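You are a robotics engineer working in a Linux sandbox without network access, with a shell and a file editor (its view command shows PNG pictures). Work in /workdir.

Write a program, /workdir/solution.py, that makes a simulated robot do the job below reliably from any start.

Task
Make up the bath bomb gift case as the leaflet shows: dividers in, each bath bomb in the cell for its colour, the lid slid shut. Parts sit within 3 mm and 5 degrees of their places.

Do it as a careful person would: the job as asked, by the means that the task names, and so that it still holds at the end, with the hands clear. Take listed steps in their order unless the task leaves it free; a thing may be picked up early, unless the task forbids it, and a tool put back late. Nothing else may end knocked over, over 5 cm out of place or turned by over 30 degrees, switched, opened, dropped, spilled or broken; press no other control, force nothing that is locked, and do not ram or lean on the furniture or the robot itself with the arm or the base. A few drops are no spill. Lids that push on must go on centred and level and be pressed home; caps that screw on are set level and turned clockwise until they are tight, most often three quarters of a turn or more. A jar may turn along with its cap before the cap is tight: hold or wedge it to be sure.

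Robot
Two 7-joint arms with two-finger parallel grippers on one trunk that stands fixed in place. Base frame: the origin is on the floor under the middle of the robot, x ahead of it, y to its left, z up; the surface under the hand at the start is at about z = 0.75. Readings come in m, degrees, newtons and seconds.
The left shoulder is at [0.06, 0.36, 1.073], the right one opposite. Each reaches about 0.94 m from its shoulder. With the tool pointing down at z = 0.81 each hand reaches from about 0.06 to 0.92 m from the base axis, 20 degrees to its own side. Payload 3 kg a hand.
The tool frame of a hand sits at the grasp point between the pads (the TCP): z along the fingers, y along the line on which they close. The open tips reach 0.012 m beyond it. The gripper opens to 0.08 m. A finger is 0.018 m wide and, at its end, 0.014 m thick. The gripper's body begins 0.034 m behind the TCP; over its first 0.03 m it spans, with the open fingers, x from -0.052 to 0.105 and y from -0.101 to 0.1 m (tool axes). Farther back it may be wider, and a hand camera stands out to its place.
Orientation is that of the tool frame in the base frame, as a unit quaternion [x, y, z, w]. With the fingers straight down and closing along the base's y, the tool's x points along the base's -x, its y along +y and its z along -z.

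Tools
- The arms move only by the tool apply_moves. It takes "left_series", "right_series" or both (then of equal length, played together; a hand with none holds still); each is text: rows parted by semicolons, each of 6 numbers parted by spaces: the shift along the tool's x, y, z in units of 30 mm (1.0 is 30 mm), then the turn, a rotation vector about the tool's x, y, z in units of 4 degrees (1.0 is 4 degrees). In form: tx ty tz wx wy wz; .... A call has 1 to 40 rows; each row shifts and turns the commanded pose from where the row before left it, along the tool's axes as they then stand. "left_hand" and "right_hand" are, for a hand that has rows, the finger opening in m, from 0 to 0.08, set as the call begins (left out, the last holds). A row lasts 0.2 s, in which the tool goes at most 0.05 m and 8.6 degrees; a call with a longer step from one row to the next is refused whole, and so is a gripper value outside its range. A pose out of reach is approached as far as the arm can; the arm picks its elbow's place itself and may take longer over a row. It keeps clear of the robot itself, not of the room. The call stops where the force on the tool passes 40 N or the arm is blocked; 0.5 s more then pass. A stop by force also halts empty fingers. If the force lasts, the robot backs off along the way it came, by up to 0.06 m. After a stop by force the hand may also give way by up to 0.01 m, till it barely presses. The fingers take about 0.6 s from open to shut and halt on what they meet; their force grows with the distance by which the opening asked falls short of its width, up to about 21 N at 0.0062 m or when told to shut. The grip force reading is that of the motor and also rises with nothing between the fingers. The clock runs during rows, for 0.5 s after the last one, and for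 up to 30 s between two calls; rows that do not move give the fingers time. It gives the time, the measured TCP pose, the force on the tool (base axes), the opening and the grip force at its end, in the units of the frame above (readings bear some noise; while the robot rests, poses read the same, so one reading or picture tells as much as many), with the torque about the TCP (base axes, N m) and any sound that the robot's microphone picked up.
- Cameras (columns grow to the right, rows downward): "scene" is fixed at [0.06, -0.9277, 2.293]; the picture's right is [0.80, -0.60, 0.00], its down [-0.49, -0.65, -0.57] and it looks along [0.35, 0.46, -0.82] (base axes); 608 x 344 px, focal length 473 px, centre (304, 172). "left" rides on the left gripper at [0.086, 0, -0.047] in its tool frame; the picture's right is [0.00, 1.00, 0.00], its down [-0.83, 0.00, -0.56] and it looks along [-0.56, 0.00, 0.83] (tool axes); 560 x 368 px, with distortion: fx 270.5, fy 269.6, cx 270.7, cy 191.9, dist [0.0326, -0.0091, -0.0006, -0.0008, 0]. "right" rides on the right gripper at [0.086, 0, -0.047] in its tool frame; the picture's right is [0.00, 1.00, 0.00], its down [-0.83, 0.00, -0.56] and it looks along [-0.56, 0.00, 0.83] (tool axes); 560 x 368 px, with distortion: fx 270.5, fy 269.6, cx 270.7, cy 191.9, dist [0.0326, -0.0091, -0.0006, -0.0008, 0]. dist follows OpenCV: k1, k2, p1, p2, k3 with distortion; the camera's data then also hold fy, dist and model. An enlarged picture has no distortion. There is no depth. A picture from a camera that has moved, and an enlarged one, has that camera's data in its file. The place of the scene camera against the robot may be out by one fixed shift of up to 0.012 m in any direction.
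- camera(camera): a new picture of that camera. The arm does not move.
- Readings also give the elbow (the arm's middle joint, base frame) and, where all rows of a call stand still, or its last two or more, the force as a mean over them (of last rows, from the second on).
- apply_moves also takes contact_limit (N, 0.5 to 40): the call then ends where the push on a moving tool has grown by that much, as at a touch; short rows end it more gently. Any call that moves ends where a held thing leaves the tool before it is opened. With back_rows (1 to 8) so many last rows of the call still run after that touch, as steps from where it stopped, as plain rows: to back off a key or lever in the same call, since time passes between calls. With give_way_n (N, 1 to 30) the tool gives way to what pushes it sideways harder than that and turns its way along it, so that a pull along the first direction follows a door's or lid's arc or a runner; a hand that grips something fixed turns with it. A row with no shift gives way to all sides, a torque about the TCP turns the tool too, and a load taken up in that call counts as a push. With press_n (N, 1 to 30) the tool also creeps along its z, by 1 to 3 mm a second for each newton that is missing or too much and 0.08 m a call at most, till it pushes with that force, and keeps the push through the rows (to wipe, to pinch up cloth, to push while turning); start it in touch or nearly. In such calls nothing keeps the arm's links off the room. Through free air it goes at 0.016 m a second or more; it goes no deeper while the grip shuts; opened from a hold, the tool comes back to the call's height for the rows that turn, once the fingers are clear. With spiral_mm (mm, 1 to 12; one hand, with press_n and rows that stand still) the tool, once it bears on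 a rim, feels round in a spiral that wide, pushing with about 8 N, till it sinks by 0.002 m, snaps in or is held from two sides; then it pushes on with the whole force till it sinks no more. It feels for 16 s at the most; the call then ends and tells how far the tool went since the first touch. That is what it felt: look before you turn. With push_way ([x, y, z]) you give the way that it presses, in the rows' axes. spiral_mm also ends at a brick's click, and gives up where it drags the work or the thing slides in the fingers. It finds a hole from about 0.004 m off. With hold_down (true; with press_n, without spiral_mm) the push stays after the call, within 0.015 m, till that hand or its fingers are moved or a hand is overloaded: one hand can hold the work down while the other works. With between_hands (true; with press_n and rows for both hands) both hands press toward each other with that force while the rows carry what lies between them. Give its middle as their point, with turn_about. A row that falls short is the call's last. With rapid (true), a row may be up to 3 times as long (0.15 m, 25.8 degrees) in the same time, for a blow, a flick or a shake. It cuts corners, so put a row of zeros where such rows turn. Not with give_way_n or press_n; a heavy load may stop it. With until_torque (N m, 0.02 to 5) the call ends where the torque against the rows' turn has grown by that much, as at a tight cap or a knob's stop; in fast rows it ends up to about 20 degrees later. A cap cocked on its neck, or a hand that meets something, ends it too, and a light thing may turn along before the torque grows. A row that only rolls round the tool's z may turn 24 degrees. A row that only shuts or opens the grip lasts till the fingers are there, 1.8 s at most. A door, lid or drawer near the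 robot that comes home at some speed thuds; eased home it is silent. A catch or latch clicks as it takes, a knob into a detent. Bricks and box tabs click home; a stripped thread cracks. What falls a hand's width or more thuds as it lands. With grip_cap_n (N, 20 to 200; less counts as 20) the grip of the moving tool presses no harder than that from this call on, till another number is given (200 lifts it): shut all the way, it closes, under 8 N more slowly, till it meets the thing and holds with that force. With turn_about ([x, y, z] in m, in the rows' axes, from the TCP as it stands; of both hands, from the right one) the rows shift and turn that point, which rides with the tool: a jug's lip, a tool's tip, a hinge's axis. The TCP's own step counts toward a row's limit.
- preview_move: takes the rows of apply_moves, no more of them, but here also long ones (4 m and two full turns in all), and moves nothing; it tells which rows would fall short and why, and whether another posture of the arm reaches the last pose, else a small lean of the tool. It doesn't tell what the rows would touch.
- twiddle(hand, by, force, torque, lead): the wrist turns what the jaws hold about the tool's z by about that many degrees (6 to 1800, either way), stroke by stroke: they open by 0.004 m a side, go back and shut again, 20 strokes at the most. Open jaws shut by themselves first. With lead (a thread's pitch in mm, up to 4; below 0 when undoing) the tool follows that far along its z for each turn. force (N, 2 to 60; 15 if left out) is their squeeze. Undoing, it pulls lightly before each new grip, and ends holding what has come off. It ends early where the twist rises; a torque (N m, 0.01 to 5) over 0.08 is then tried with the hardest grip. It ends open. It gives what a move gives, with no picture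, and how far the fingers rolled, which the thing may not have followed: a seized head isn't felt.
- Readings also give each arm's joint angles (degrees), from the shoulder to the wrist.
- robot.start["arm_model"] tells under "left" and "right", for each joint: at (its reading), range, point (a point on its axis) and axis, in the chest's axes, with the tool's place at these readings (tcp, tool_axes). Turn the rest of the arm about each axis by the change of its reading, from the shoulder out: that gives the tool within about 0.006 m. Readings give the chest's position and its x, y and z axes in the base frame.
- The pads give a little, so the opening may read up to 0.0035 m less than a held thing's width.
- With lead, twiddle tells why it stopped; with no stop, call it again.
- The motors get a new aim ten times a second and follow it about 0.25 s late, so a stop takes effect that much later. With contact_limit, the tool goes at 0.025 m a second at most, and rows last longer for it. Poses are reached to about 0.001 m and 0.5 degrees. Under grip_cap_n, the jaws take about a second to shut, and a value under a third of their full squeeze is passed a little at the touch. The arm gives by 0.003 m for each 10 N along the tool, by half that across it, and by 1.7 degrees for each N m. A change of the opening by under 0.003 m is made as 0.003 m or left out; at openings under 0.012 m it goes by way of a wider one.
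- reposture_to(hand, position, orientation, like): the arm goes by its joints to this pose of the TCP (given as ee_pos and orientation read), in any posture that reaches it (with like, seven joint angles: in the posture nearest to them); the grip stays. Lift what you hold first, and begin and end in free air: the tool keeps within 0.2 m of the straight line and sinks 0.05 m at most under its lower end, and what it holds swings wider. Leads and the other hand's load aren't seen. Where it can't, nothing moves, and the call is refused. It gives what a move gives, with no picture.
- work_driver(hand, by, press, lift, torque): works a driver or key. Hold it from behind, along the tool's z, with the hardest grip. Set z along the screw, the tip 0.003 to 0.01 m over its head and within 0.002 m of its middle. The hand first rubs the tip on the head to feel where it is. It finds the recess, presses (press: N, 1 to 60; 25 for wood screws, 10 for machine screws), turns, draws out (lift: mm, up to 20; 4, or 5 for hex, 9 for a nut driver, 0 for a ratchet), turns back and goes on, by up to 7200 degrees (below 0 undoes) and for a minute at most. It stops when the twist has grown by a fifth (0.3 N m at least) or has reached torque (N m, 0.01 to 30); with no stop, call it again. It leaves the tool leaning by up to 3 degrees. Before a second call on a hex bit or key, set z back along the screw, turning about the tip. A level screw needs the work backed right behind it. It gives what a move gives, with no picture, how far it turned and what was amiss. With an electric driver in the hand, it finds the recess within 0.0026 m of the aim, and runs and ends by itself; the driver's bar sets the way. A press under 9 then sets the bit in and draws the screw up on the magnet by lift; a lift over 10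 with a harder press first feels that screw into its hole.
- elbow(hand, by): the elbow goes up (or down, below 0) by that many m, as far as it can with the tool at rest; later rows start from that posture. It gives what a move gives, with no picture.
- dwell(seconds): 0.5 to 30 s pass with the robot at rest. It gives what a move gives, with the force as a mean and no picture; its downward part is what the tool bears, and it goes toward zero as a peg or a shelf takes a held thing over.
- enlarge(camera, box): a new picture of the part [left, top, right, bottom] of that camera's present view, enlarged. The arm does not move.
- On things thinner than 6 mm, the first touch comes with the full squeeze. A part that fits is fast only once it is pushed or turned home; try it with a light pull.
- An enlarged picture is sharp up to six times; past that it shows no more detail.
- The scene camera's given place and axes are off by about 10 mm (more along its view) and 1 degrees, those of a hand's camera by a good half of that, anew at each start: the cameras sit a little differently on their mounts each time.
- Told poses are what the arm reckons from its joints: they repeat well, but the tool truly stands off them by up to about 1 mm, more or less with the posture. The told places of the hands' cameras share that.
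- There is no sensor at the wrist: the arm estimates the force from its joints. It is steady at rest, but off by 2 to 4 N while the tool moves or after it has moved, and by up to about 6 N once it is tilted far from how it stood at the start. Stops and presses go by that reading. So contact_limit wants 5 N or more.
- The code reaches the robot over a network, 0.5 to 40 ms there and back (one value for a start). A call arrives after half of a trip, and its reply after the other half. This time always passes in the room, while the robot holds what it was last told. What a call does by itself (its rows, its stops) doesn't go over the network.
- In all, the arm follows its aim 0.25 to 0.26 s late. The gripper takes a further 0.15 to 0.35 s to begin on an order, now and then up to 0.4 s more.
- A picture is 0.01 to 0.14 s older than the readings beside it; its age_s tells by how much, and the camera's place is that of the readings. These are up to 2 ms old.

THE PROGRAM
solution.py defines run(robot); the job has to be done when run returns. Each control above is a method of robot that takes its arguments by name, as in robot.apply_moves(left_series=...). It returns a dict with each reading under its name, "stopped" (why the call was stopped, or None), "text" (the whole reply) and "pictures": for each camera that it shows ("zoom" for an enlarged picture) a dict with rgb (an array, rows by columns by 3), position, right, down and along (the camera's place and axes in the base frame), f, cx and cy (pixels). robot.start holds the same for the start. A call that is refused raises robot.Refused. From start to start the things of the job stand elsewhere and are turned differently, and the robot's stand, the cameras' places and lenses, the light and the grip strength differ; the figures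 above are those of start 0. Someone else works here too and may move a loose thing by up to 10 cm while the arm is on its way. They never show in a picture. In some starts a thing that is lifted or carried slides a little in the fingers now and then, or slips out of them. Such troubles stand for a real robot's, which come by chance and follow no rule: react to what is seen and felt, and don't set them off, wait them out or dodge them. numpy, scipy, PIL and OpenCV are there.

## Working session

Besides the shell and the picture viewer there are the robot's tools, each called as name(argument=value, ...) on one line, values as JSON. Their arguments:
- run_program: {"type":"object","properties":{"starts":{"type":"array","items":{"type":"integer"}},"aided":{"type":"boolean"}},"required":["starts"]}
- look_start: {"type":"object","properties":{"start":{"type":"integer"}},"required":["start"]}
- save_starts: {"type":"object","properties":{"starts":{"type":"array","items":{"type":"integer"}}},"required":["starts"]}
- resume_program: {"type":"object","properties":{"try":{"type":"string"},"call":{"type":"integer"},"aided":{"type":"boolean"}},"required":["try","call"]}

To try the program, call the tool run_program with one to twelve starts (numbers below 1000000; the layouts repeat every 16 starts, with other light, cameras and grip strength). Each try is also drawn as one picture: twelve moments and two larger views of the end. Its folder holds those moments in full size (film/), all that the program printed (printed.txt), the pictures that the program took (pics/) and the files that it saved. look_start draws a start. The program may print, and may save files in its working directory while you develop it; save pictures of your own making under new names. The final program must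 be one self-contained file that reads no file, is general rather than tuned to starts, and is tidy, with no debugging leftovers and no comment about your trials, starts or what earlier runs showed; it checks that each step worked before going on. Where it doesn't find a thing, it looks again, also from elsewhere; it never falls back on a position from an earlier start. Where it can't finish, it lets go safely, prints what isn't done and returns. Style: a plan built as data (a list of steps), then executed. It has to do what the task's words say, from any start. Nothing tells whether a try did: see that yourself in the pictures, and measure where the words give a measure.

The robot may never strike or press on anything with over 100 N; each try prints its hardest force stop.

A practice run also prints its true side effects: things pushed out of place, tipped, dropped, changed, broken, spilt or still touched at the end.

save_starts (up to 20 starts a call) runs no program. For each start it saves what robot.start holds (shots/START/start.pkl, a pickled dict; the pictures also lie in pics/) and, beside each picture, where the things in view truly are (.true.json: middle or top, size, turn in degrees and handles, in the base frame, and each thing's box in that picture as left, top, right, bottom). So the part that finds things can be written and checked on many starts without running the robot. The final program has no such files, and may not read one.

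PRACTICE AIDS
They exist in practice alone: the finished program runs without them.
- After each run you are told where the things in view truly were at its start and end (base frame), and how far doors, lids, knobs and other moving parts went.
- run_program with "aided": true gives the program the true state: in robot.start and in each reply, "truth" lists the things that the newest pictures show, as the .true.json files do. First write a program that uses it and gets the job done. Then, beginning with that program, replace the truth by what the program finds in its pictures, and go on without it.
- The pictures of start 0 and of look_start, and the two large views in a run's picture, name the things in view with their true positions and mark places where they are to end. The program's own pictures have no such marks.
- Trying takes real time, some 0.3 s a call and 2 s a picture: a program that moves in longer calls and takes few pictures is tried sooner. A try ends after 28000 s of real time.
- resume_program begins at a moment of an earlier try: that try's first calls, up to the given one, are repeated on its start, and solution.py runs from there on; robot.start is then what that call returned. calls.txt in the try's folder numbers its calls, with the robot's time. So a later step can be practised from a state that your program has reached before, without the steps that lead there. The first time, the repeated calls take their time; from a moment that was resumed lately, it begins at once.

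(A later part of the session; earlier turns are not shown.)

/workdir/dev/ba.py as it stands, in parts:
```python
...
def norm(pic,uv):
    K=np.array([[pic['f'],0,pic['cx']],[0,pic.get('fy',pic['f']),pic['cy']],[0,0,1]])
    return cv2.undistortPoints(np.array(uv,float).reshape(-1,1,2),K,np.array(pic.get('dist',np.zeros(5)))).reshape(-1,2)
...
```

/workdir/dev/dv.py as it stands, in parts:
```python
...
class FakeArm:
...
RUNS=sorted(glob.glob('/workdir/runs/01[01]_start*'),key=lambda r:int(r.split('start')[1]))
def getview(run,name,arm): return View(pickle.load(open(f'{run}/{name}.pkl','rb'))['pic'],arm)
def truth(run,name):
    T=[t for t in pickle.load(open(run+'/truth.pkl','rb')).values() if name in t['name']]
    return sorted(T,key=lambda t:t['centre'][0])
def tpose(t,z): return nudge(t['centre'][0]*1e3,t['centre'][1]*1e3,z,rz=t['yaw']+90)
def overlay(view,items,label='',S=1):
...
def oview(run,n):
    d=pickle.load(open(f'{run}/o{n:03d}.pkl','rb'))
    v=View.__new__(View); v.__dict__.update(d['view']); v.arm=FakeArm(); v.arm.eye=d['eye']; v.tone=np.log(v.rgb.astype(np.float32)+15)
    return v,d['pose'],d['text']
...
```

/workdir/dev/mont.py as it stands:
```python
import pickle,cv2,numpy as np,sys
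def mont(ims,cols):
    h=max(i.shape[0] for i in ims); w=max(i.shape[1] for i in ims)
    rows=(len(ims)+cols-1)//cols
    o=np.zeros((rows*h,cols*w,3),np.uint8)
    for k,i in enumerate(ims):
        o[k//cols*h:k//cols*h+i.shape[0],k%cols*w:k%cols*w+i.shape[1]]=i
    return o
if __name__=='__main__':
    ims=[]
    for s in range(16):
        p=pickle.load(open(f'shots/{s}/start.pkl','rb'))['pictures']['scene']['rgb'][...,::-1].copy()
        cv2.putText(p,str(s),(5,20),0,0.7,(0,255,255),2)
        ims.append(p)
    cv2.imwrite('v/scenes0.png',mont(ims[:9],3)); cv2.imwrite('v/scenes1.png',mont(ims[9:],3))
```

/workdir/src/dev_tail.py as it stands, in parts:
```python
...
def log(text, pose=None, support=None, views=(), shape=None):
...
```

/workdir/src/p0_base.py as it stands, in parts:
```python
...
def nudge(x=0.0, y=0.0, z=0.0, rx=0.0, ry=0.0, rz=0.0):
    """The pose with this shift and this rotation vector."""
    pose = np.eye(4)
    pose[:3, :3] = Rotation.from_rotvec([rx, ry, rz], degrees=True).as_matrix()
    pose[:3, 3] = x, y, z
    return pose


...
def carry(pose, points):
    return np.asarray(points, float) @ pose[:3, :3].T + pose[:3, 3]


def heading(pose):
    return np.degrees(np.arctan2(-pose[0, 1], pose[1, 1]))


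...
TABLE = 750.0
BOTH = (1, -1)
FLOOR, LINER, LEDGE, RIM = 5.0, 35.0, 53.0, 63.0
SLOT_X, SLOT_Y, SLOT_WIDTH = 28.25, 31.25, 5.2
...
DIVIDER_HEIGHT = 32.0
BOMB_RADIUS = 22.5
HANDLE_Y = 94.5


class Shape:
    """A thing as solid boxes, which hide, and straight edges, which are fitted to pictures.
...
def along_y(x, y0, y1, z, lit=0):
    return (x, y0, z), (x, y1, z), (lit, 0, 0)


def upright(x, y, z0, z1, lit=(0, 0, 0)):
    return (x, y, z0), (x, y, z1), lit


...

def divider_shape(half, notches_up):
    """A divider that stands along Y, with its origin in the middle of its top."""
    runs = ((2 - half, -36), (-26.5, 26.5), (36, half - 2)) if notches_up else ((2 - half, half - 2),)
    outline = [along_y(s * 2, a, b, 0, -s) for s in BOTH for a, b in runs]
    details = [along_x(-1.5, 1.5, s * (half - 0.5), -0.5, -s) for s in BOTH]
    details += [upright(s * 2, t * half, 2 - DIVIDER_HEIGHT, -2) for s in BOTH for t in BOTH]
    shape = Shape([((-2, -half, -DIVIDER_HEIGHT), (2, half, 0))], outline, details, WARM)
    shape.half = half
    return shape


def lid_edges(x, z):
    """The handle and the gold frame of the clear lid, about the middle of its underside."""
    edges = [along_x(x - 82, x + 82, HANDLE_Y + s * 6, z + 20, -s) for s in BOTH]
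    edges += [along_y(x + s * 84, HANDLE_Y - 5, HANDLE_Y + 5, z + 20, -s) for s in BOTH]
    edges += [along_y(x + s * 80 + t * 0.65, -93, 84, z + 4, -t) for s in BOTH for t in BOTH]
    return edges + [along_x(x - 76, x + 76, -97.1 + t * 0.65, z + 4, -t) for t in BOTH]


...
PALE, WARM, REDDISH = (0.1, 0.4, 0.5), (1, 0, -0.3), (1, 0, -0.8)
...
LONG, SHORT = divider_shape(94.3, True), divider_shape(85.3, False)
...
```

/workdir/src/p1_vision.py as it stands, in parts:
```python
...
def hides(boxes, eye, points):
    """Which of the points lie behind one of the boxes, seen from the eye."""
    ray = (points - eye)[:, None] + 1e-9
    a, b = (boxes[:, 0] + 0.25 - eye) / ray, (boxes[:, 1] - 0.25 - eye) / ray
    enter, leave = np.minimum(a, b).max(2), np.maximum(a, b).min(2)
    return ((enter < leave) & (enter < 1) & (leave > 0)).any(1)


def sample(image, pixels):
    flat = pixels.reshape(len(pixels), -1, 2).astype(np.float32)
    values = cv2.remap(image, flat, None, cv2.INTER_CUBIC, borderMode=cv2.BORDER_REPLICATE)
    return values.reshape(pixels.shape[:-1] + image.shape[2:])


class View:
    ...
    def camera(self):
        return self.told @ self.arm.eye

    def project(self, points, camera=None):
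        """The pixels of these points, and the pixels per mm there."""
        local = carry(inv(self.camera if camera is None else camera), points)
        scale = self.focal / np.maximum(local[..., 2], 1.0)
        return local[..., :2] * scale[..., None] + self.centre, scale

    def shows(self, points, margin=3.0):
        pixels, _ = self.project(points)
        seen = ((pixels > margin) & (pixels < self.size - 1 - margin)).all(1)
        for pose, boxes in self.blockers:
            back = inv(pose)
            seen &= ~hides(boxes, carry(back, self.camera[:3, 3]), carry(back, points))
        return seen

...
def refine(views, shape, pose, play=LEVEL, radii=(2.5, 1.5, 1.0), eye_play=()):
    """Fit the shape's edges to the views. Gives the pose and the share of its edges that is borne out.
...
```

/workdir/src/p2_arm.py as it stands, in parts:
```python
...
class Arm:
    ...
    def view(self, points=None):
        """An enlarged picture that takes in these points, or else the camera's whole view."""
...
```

View /workdir/v/a.png

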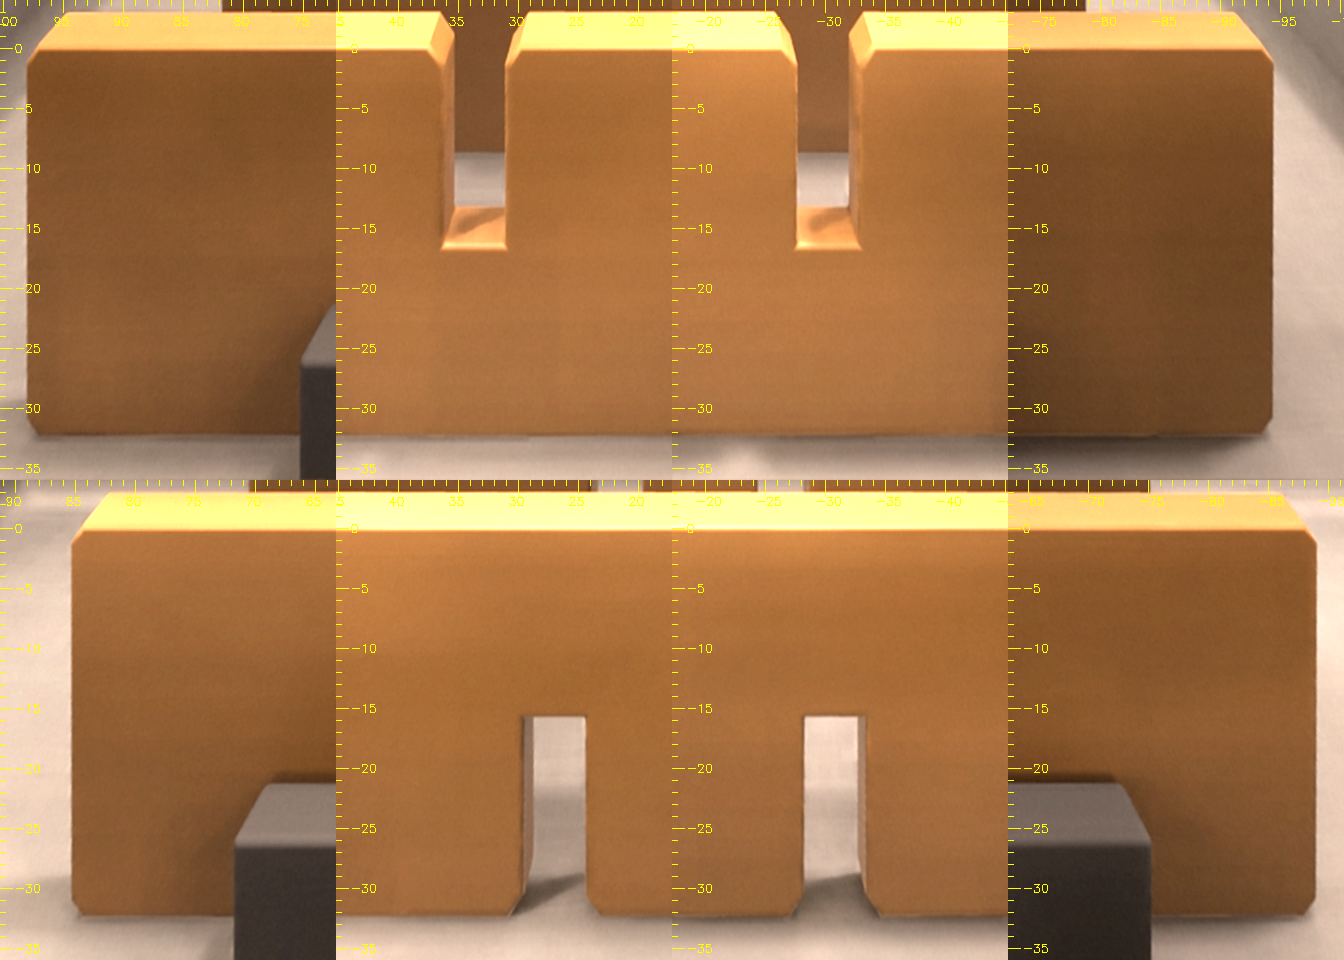

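```bash
cd /workdir; python3 - <<'E'
import re
p='src/p0_base.py'; s=open(p).read()
a=s.index('def divider_shape'); b=s.index('def lid_edges')
s=s[:a]+'''def divider_shape(half, notches_up):
    """A divider that stands along Y, with its origin in the middle of its top."""
    notch, low, high = (SLOT_Y, -15, -2) if notches_up else (SLOT_X, -30, -17)
    runs = ((2 - half, -36), (-26.5, 26.5), (36, half - 2)) if notches_up else ((2 - half, half - 2),)
    outline = [along_y(s * 2, a, b, 0, -s) for s in BOTH for a, b in runs]
    details = []
    for s in BOTH:
        details += [along_y(s * 2, a, b, -DIVIDER_HEIGHT, -s) for a, b in ((-54, -34), (-22, 22), (34, 54))]
        for t in BOTH:
            details += [upright(s * 2, t * half, top - 7, top, (0, -t, 0)) for top in (-2, -9, -16, -23)]
            details += [upright(s * 2, t * notch + u * SLOT_WIDTH / 2, low, high, (0, u, 0)) for u in BOTH]
    shape = Shape([((-2, -half, -DIVIDER_HEIGHT), (2, half, 0))], outline, details, WARM)
    shape.half = half
    return shape


'''+s[b:]
open(p,'w').write(s)
E
cat > dev/t7.py <<'E'
exec(open('/workdir/dev/dv.py').read())
run='/workdir/runs/013_start22'
ims=[]
for n,shape in ((7,LONG),(12,LONG),(13,LONG),(16,SHORT),(21,SHORT),(22,SHORT)):
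    v,p,t=oview(run,n)
    g=p.copy(); g[2,3]=786; g[0,3]-=3
    R=[refine([v],shape,g@nudge(y=dy),(30,30,1,.1,.1,10)) for dy in range(-8,9,2)]
    print(n,t,[(round(r[0][1,3],1),round(r[1],2)) for r in R])
    q,s=max(R,key=lambda r:r[1]); print(q[:3,3],heading(q),s)
    ims.append(overlay(v,[(shape,q)]))
cv2.imwrite('/workdir/v/a.png',mont(ims,3))
E
python3 dev/t7.py
```

```text
7 side [(np.float64(203.3), np.float32(0.73)), (np.float64(207.9), np.float32(0.73)), (np.float64(209.4), np.float32(0.77)), (np.float64(209.4), np.float32(0.77)), (np.float64(214.3), np.float32(0.85)), (np.float64(214.3), np.float32(0.85)), (np.float64(214.3), np.float32(0.85)), (np.float64(219.5), np.float32(0.78)), (np.float64(219.5), np.float32(0.77))]
[648.96 214.25 786.33] 1.2990988036505542 0.8507348
12 aside [(np.float64(204.2), np.float32(0.72)), (np.float64(207.0), np.float32(0.75)), (np.float64(208.0), np.float32(0.73)), (np.float64(212.2), np.float32(0.78)), (np.float64(214.5), np.float32(0.89)), (np.float64(214.5), np.float32(0.89)), (np.float64(214.5), np.float32(0.89)), (np.float64(216.7), np.float32(0.8)), (np.float64(219.9), np.float32(0.75))]
[648.83 214.48 785.97] 1.367356295378287 0.8937273
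13 aside [(np.float64(204.0), np.float32(0.65)), (np.float64(208.9), np.float32(0.68)), (np.float64(209.6), np.float32(0.71)), (np.float64(213.3), np.float32(0.78)), (np.float64(214.6), np.float32(0.85)), (np.float64(214.6), np.float32(0.86)), (np.float64(214.6), np.float32(0.86)), (np.float64(215.9), np.float32(0.78)), (np.float64(219.9), np.float32(0.68))]
[648.74 214.56 786.01] 1.387290021980848 0.8601704
16 side [(np.float64(210.5), np.float32(0.76)), (np.float64(210.5), np.float32(0.76)), (np.float64(215.5), np.float32(0.81)), (np.float64(215.5), np.float32(0.81)), (np.float64(215.5), np.float32(0.81)), (np.float64(220.3), np.float32(0.77)), (np.float64(220.3), np.float32(0.76)), (np.float64(223.6), np.float32(0.72)), (np.float64(224.9), np.float32(0.72))]
[705.05 215.51 786.45] 1.2749180573689258 0.8137617
21 aside [(np.float64(210.7), np.float32(0.67)), (np.float64(214.4), np.float32(0.74)), (np.float64(215.6), np.float32(0.82)), (np.float64(215.6), np.float32(0.83)), (np.float64(215.6), np.float32(0.83)), (np.float64(217.6), np.float32(0.72)), (np.float64(220.1), np.float32(0.68)), (np.float64(220.6), np.float32(0.67)), (np.float64(222.0), np.float32(0.65))]
[704.69 215.63 786.03] 1.3739952059731797 0.82944244
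22 aside [(np.float64(210.6), np.float32(0.71)), (np.float64(214.7), np.float32(0.78)), (np.float64(215.8), np.float32(0.84)), (np.float64(215.8), np.float32(0.85)), (np.float64(215.8), np.float32(0.85)), (np.float64(217.3), np.float32(0.77)), (np.float64(221.1), np.float32(0.71)), (np.float64(221.4), np.float32(0.71)), (np.float64(221.9), np.float32(0.69))]
[704.82 215.81 785.91] 1.3863934184107287 0.8547673
```

View /workdir/v/a.png

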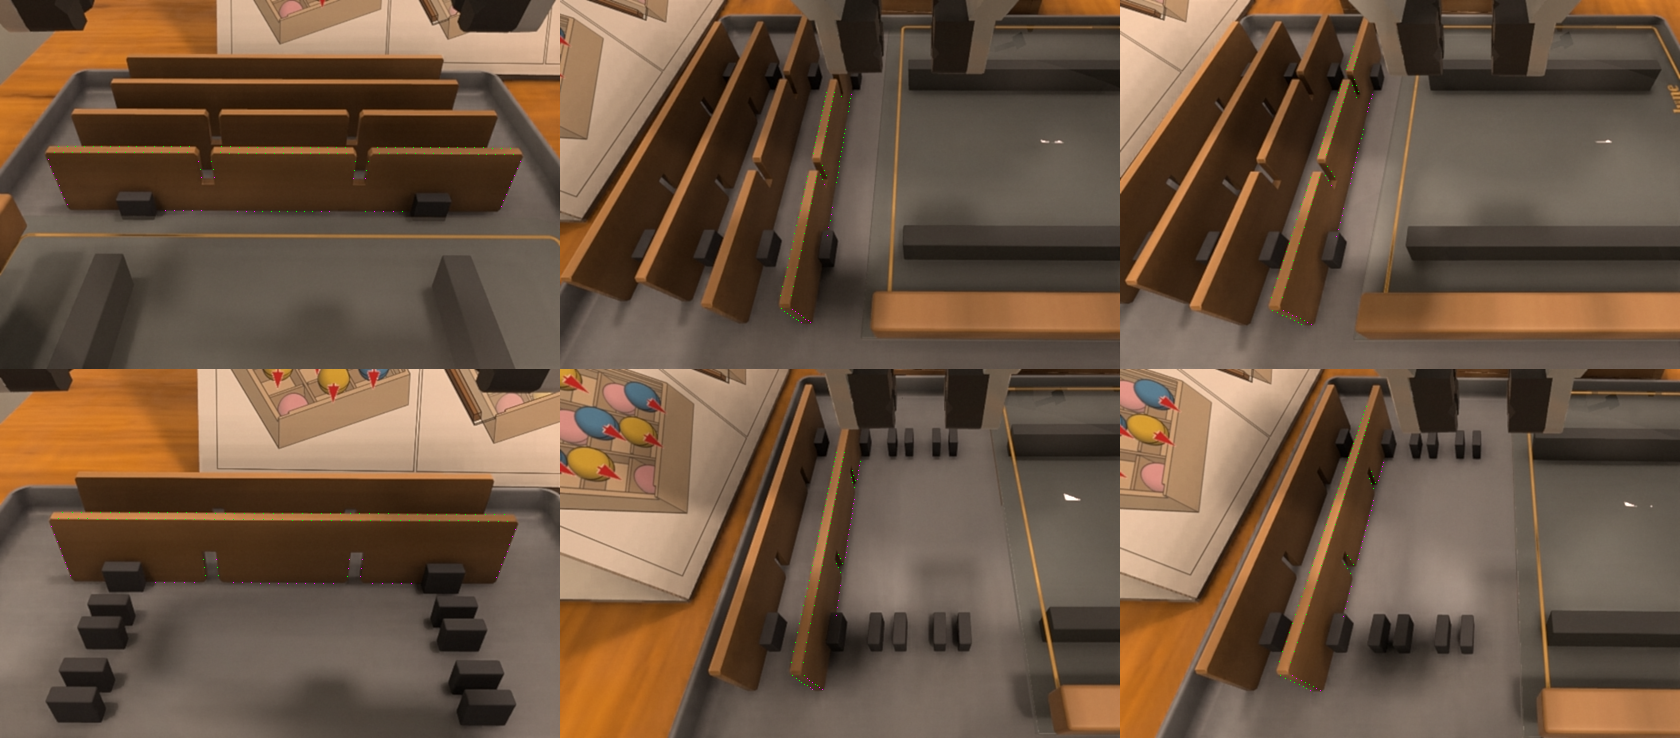

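```bash
cd /workdir; cat > dev/t8.py <<'E'
exec(open('/workdir/dev/dv.py').read())
ims=[]
for r in RUNS[::2]+RUNS[1:4:2]:
    v=getview(r,'bsurvey',FakeArm()); im=v.rgb[::-1,::-1,::-1].copy(); cv2.putText(im,r[-7:],(4,14),0,0.45,(0,255,255),1); ims.append(im)
for r in RUNS[:2]:
    v=getview(r,'bombs',FakeArm()); ims.append(v.rgb[::-1,::-1,::-1].copy())
cv2.imwrite('/workdir/v/a.png',mont(ims,3))
E
python3 dev/t8.py
```

```text
(no output)
```

View /workdir/v/a.png

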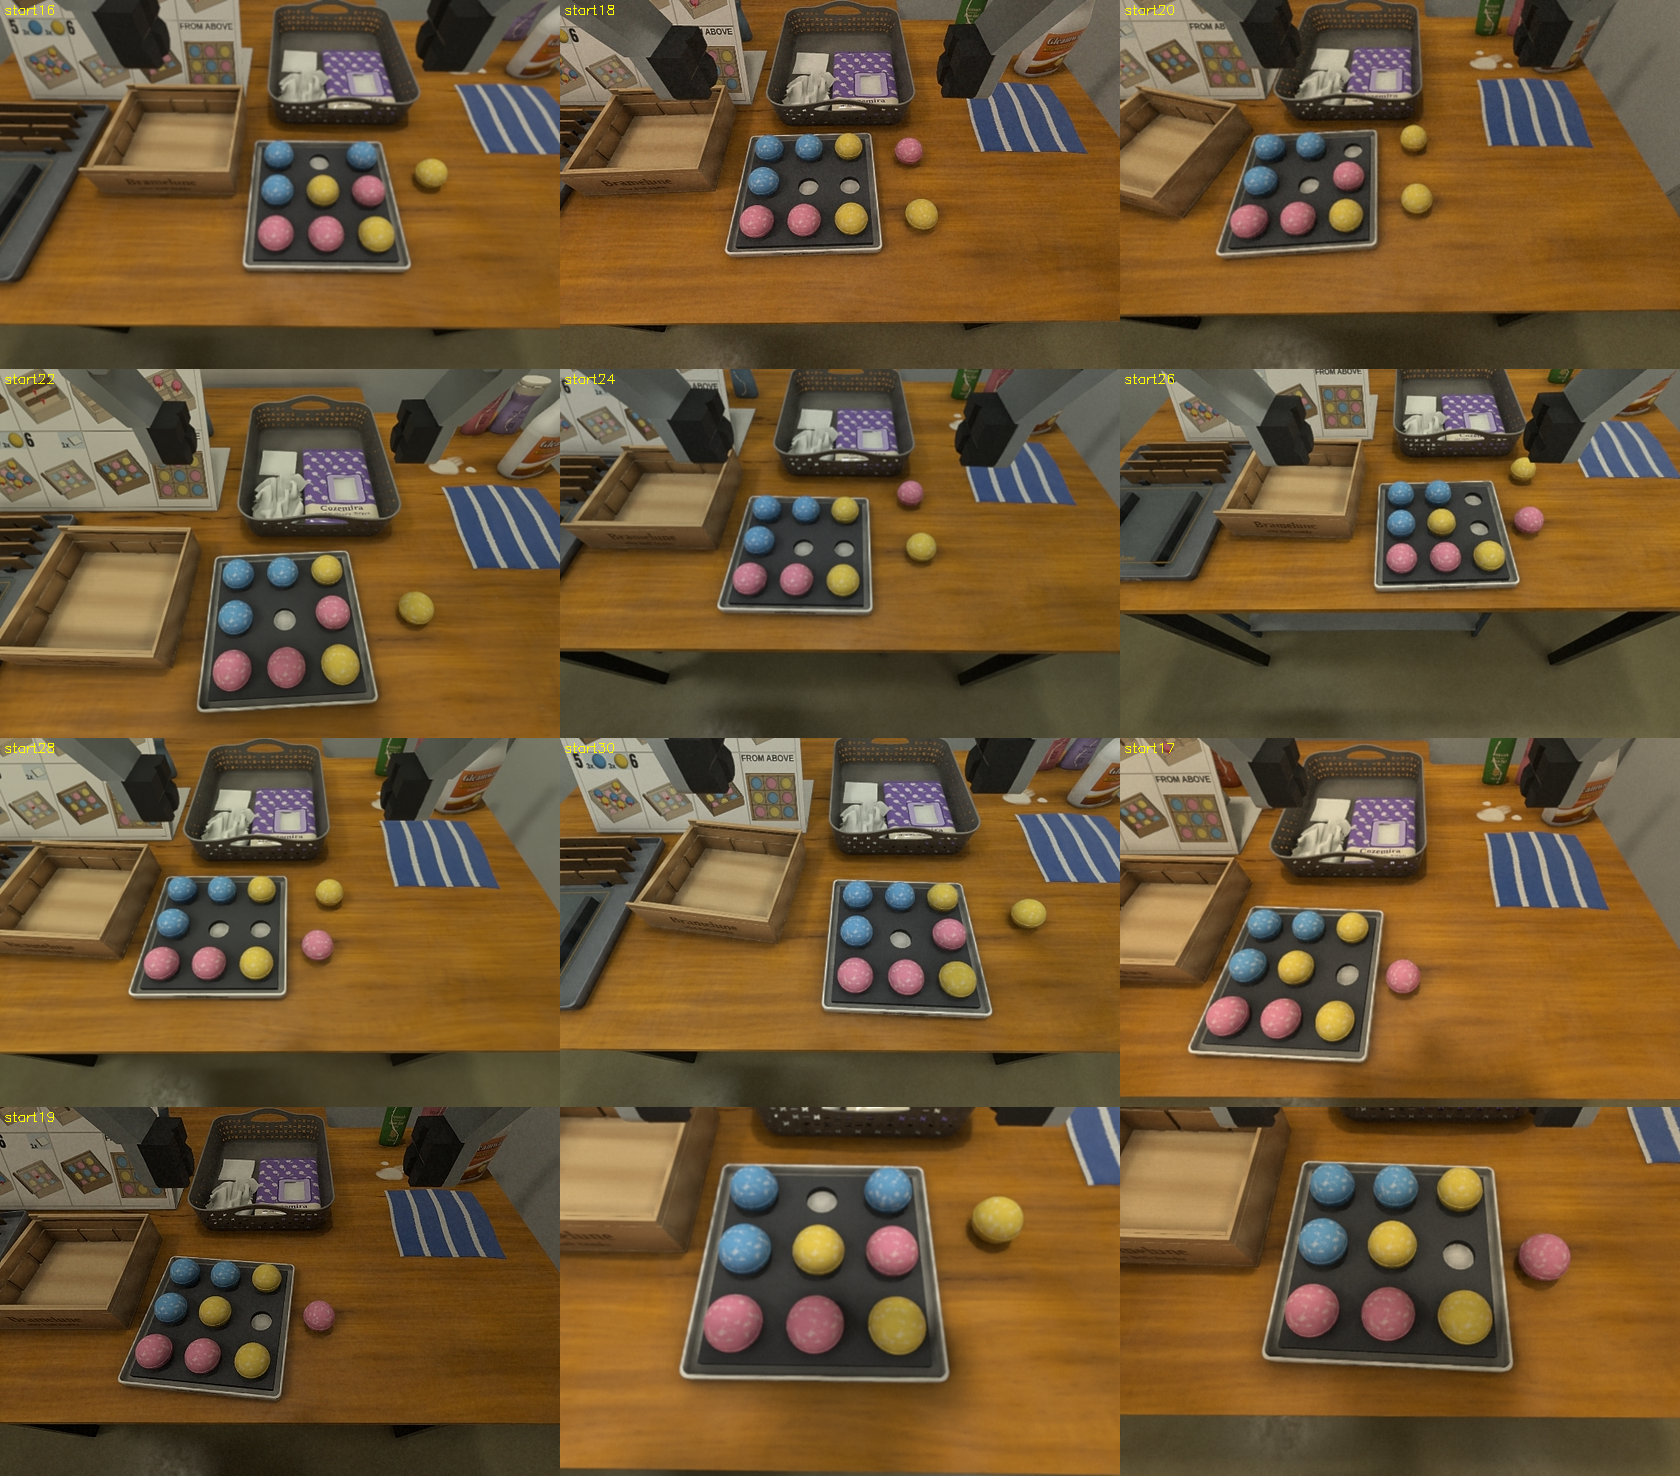

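```bash
cd /workdir; cat > dev/t8.py <<'E'
exec(open('/workdir/dev/dv.py').read())
def hs(rgb):
    t=np.log(rgb+15.); a=t[...,0]-(t[...,1]+t[...,2])/2; b=(t[...,1]-t[...,2])*0.866
    return np.degrees(np.arctan2(b,a)),np.hypot(a,b)
def hsv(rgb):
    h=cv2.cvtColor(rgb.reshape(1,-1,3).astype(np.float32)/255,cv2.COLOR_RGB2HSV)[0]; return h
for r in RUNS:
    v=getview(r,'bombs',FakeArm()); out=r[-2:]
    for c in ('pink','blue','yellow'):
        H=[]
        for t in truth(r,c):
            p,sc=v.project(np.array([t['centre']])*1e3)
            if (p<20).any() or (p>v.size-20).any(): continue
            m=np.zeros(v.rgb.shape[:2],np.uint8); cv2.circle(m,tuple(p[0].astype(int)),int(sc[0]*14),1,-1)
            H.append(hsv(np.median(v.rgb[m>0],0))[0])
        H=np.array(H); out+=' | %s h %.0f-%.0f s %.2f-%.2f v %.2f'%(c[0],H[:,0].min(),H[:,0].max(),H[:,1].min(),H[:,1].max(),H[:,2].min())
    h=hsv(v.rgb[::3,::3]); tb=h[(h[:,1]>0.62)&(h[:,0]>15)&(h[:,0]<60)]
    out+=' | table h %s s %.2f'%(np.percentile(tb[:,0],[5,50,90]).round(0),np.median(tb[:,1]))
    t=truth(r,'wooden')[0]; vv=getview(r,'rc0',FakeArm()); p,sc=vv.project(np.array([t['centre']])*1e3-(0,0,26)); x,y=p[0].astype(int)
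    out+=' | case %s'%hsv(np.median(vv.rgb[y-20:y+20,x-20:x+20].reshape(-1,3),0))[0]
    print(out)
E
python3 dev/t8.py
```

```text
16 | p h 350-352 s 0.38-0.40 v 0.64 | b h 203-203 s 0.41-0.42 v 0.64 | y h 47-48 s 0.63-0.65 v 0.64 | table h [32. 33. 35.] s 0.77 | case [36.46  0.45  0.68]
17 | p h 357-359 s 0.40-0.41 v 0.63 | b h 199-200 s 0.37-0.40 v 0.52 | y h 45-46 s 0.66-0.69 v 0.64 | table h [31. 33. 34.] s 0.81 | case [34.95  0.5   0.71]
18 | p h 353-356 s 0.40-0.42 v 0.64 | b h 202-206 s 0.39-0.41 v 0.52 | y h 45-45 s 0.65-0.67 v 0.69 | table h [30. 32. 33.] s 0.78 | case [33.33  0.48  0.67]
19 | p h 355-356 s 0.40-0.42 v 0.47 | b h 200-201 s 0.40-0.41 v 0.47 | y h 46-47 s 0.67-0.69 v 0.51 | table h [30. 33. 35.] s 0.81 | case [35.14  0.49  0.56]
20 | p h 355-356 s 0.39-0.41 v 0.58 | b h 202-204 s 0.39-0.44 v 0.49 | y h 44-46 s 0.66-0.67 v 0.60 | table h [31. 33. 34.] s 0.79 | case [34.62  0.48  0.63]
21 | p h 354-355 s 0.37-0.39 v 0.51 | b h 200-204 s 0.41-0.45 v 0.46 | y h 48-50 s 0.63-0.66 v 0.57 | table h [33. 34. 35.] s 0.78 | case [37.61  0.45  0.58]
22 | p h 352-354 s 0.36-0.38 v 0.64 | b h 199-201 s 0.43-0.44 v 0.67 | y h 49-50 s 0.63-0.66 v 0.64 | table h [33. 34. 35.] s 0.77 | case [38.68  0.45  0.67]
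23 | p h 353-354 s 0.37-0.39 v 0.58 | b h 201-202 s 0.40-0.43 v 0.53 | y h 46-48 s 0.63-0.66 v 0.60 | table h [32. 33. 35.] s 0.78 | case [36.15  0.46  0.66]
24 | p h 346-349 s 0.36-0.38 v 0.60 | b h 204-205 s 0.46-0.48 v 0.63 | y h 50-51 s 0.60-0.63 v 0.64 | table h [33. 35. 36.] s 0.75 | case [39.09  0.4   0.65]
25 | p h 345-346 s 0.33-0.34 v 0.60 | b h 203-205 s 0.47-0.51 v 0.55 | y h 51-54 s 0.59-0.61 v 0.53 | table h [35. 36. 37.] s 0.76 | case [41.    0.4   0.59]
26 | p h 350-353 s 0.38-0.38 v 0.59 | b h 201-202 s 0.43-0.45 v 0.63 | y h 48-50 s 0.63-0.65 v 0.57 | table h [33. 34. 36.] s 0.78 | case [38.18  0.44  0.69]
27 | p h 344-348 s 0.28-0.38 v 0.96 | b h 202-203 s 0.40-0.41 v 0.98 | y h 47-59 s 0.54-0.63 v 0.96 | table h [31. 33. 34.] s 0.75 | case [34.12  0.42  0.95]
28 | p h 352-353 s 0.36-0.37 v 0.65 | b h 199-201 s 0.42-0.43 v 0.62 | y h 49-50 s 0.62-0.64 v 0.65 | table h [34. 35. 36.] s 0.77 | case [38.31  0.44  0.74]
29 | p h 345-347 s 0.33-0.36 v 0.76 | b h 203-205 s 0.46-0.46 v 0.71 | y h 51-51 s 0.60-0.62 v 0.78 | table h [34. 35. 36.] s 0.76 | case [38.44  0.41  0.62]
30 | p h 348-350 s 0.36-0.37 v 0.60 | b h 205-206 s 0.48-0.49 v 0.48 | y h 45-50 s 0.63-0.67 v 0.50 | table h [33. 35. 36.] s 0.77 | case [38.51  0.41  0.64]
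31 | p h 347-351 s 0.35-0.38 v 0.55 | b h 203-203 s 0.45-0.46 v 0.54 | y h 49-50 s 0.62-0.64 v 0.56 | table h [33. 35. 36.] s 0.76 | case [38.42  0.41  0.66]
```

```bash
cd /workdir; python3 - <<'E'
p='src/p0_base.py'; s=open(p).read()
s=s.replace('''def lid_edges(x, z):''','''def bomb_shape(eye):
    """The contour of a bomb about its middle, as seen from the eye."""
    near = BOMB_RADIUS ** 2 / norm(eye)
    facing = Rotation.align_vectors([eye], [(0, 0, 1)])[0]
    ring = facing.apply([carry(nudge(rz=angle), (np.sqrt(BOMB_RADIUS ** 2 - near ** 2), 0, near))
                         for angle in range(0, 360, 12)])
    edges = [(a, b, (0, 0, 0)) for a, b in zip(ring, np.roll(ring, 1, axis=0))]
    return Shape([((-1, -1, -1), (1, 1, 1))], [], edges, PALE)


def lid_edges(x, z):''')
s=s.replace('''HANDLE_Y = 94.5
''','''HANDLE_Y = 94.5
WOOD = np.array([1.0, 0.83, 0.56])
COLOURS = {"pink": (348, 24, 0.2), "blue": (203, 24, 0.2), "yellow": (55, 13, 0.45)}  # hue, spread, saturation
''')
open(p,'w').write(s)
p='src/p1_vision.py'; s=open(p).read()
s+='''

def sweep(view, shape, poses, play, count=4):
    """Fit the shape from those of many poses at which it best lies on the picture's edges."""
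    poses = np.array(poses)
    middle = poses[len(poses) // 2]
    facing = ~hides(shape.boxes, carry(inv(middle), view.camera[:3, 3]), shape.points)
    points, ends = (np.concatenate([carry(pose, part[facing]) for pose in poses])
                    for part in (shape.points, shape.points + shape.along))
    pixels, scale = view.project(points)
    tangent = view.project(ends)[0] - pixels
    reach = max(1.0, 0.5 * np.median(scale))
    across = reach * np.c_[-tangent[:, 1], tangent[:, 0]] / norm(tangent, axis=1)[:, None]
    image = cv2.GaussianBlur(view.tone, (0, 0), reach)
    a, b = (sample(image, (pixels + s * across).reshape(len(poses), -1, 2)) for s in BOTH)
    slope, seen = norm(a - b, axis=2), view.shows(points).reshape(len(poses), -1)
    score = (seen * slope / (slope + 0.1)).sum(1) / (seen.sum(1) + 10)
    fits = []
    points = points.reshape(len(poses), -1, 3)
    for _ in range(count):
        best = score.argmax()
        fits.append(refine([view], shape, poses[best], play, (1.5, 1.0, 1.0)))
        score[norm(points - points[best], axis=2).max(1) < 2.5] = 0
    return max(fits, key=lambda fit: fit[1])


def fit_bomb(view, centre, play=(10, 10, 5), radii=(5, 3, 2, 1.5)):
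    shape = bomb_shape(view.camera[:3, 3] - centre)
    pose, support = refine([view], shape, nudge(*centre), play + (0, 0, 0), radii)
    return pose[:3, 3], support


def bombs_in(view, height=TABLE + 27):
    """The colour and middle of each bomb in the picture that lies at about this height."""
    rays = np.dstack(np.meshgrid(*map(np.arange, view.size))) - view.centre
    rays = np.dstack([rays / view.focal, np.ones(rays.shape[:2])]) @ view.camera[:3, :3].T
    depth = (height - view.camera[2, 3]) / np.minimum(rays[..., 2], -0.1)
    balanced = (view.rgb * view.arm.balance / 255).astype(np.float32)
    soft = cv2.GaussianBlur(balanced, (0, 0), view.focal / np.median(depth))
    hue, saturation, value = cv2.split(cv2.cvtColor(soft, cv2.COLOR_RGB2HSV))
    bombs = []
    for colour, (middle, spread, least) in COLOURS.items():
        mask = (abs((hue - middle + 180) % 360 - 180) < spread) & (saturation > least) & (value > 0.1)
        mask = cv2.morphologyEx(mask.astype(np.uint8), cv2.MORPH_CLOSE, np.ones((5, 5), np.uint8))
        inside = cv2.distanceTransform(mask, cv2.DIST_L2, 5) * depth / view.focal
        while inside.max() > 0.55 * BOMB_RADIUS:
            _, radius, _, (col, row) = cv2.minMaxLoc(inside)
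            cv2.circle(inside, (col, row), int(1.2 * BOMB_RADIUS * view.focal / depth[row, col]), 0, -1)
            centre, support = fit_bomb(view, view.camera[:3, 3] + rays[row, col] * depth[row, col])
            if support > 0.4 and radius < 1.4 * BOMB_RADIUS and all(norm(centre - other) > 30 for _, other in bombs):
                bombs.append((colour, centre))
                note_bomb(colour, centre, radius, support)  #DEV
    return bombs


def balance(view, case):
    """Gains that give the floor of the empty case its true colour."""
    floor = carry(case, [(x, y, FLOOR) for x in range(-40, 41, 8) for y in range(-48, 49, 8)])
    gains = WOOD / np.median(sample(view.rgb, view.project(floor)[0]), axis=(0, 1))
    return gains / gains[1]
'''
open(p,'w').write(s)
E
cat > dev/t8.py <<'E'
exec(open('/workdir/dev/dv.py').read())
NB=[]
def note_bomb(*a): NB.append(a)
for r in RUNS:
  for side,cal,names in (('R','rc0',('bsurvey','bombs')),('L','lc2',('survey',))):
    arm=FakeArm(); t=truth(r,'wooden')[0]
    arm.balance=balance(getview(r,cal,arm),tpose(t,750))
    for name in names:
        v=getview(r,name,arm); NB.clear(); t0=time.time(); B=bombs_in(v); dt=time.time()-t0
        T=[(c,np.array(t['centre'])*1e3) for c in COLOURS for t in truth(r,c)]
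        miss=[(c,p) for c,p in T if v.shows(np.array([p]),15)[0] and not any(c==k and norm(p-q)<20 for k,q in B)]
        good=[b for b in NB if any(c==b[0] and norm(p-b[1])<20 for c,p in T)]
        false=[(b[0],b[1].round(),round(float(b[2]),1),round(float(b[3]),2)) for b in NB if not any(c==b[0] and norm(p-b[1])<20 for c,p in T)]
        E=np.array([q-p for c,p in T for k,q in B if c==k and norm(p-q)<20])
        print(r[-2:],side,name,arm.balance,len(good),'rmin %.1f smin %.2f'%(min(b[2] for b in good),min(b[3] for b in good)),'sd',E.std(0).round(1),'miss',miss or '','false',false or '')
print(dt)
E
python3 dev/t8.py
```

```text
Traceback (most recent call last):
  File "/workdir/dev/t8.py", line 15, in <module>
    print(r[-2:],side,name,arm.balance,len(good),'rmin %.1f smin %.2f'%(min(b[2] for b in good),min(b[3] for b in good)),'sd',E.std(0).round(1),'miss',miss or '','false',false or '')
                                                                        ~~~^^^^^^^^^^^^^^^^^^^^
ValueError: min() iterable argument is empty
```

```bash
cd /workdir; cat > dev/t9.py <<'E'
exec(open('/workdir/dev/dv.py').read())
def note_bomb(*a): print(a)
r=RUNS[0]; arm=FakeArm(); t=truth(r,'wooden')[0]
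arm.balance=balance(getview(r,'rc0',arm),tpose(t,750)); print(arm.balance)
v=getview(r,'bombs',arm)
for t in truth(r,'bomb'):
    c=np.array(t['centre'])*1e3; print(t['name'],c,fit_bomb(v,c))
print(bombs_in(v))
E
python3 dev/t9.py
```

```text
[1.2  1.   0.67]
pink bath bomb [ 584. -349.  780.] (array([ 582.84, -347.57,  778.52]), np.float32(0.5192673))
yellow bath bomb [ 584. -415.  780.] (array([ 581.95, -415.94,  778.9 ]), np.float32(0.55500734))
pink bath bomb [ 585. -283.  780.] (array([ 582.37, -280.57,  781.98]), np.float32(0.571352))
yellow bath bomb [ 650. -349.  780.] (array([ 643.99, -349.09,  791.35]), np.float32(0.7643886))
pink bath bomb [ 650. -415.  780.] (array([ 644.13, -415.04,  789.45]), np.float32(0.797142))
blue bath bomb [ 651. -283.  780.] (array([ 651.42, -280.91,  779.42]), np.float32(0.6355723))
yellow bath bomb [ 689. -520.  772.] (array([ 688.64, -525.25,  769.56]), np.float32(0.54160327))
blue bath bomb [ 716. -415.  780.] (array([ 711.55, -416.28,  786.5 ]), np.float32(0.70844203))
blue bath bomb [ 717. -283.  780.] (array([ 720.37, -281.52,  777.63]), np.float32(0.6126165))
[]
```

```bash
cd /workdir; sed -i 's/view.project(floor)\[0\]), axis=(0, 1))/view.project(floor)[0]), axis=0)/' src/p1_vision.py; cat > dev/t9.py <<'E'
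exec(open('/workdir/dev/dv.py').read())
def note_bomb(*a): pass
ims=[]
for r in (RUNS[0],RUNS[2]):
    arm=FakeArm(); t=truth(r,'wooden')[0]
    arm.balance=balance(getview(r,'rc0',arm),tpose(t,750)); print(arm.balance)
    v=getview(r,'bombs',arm)
    B=bombs_in(v)
    im=overlay(v,[(bomb_shape(v.camera[:3,3]-c),nudge(*c)) for k,c in B],S=3)
    ims.append(im[150:850,300:1500])
cv2.imwrite('/workdir/v/a.png',mont(ims,1))
E
python3 dev/t9.py
```

```text
[1. 1. 1.]
[0.96 1.   1.02]
```

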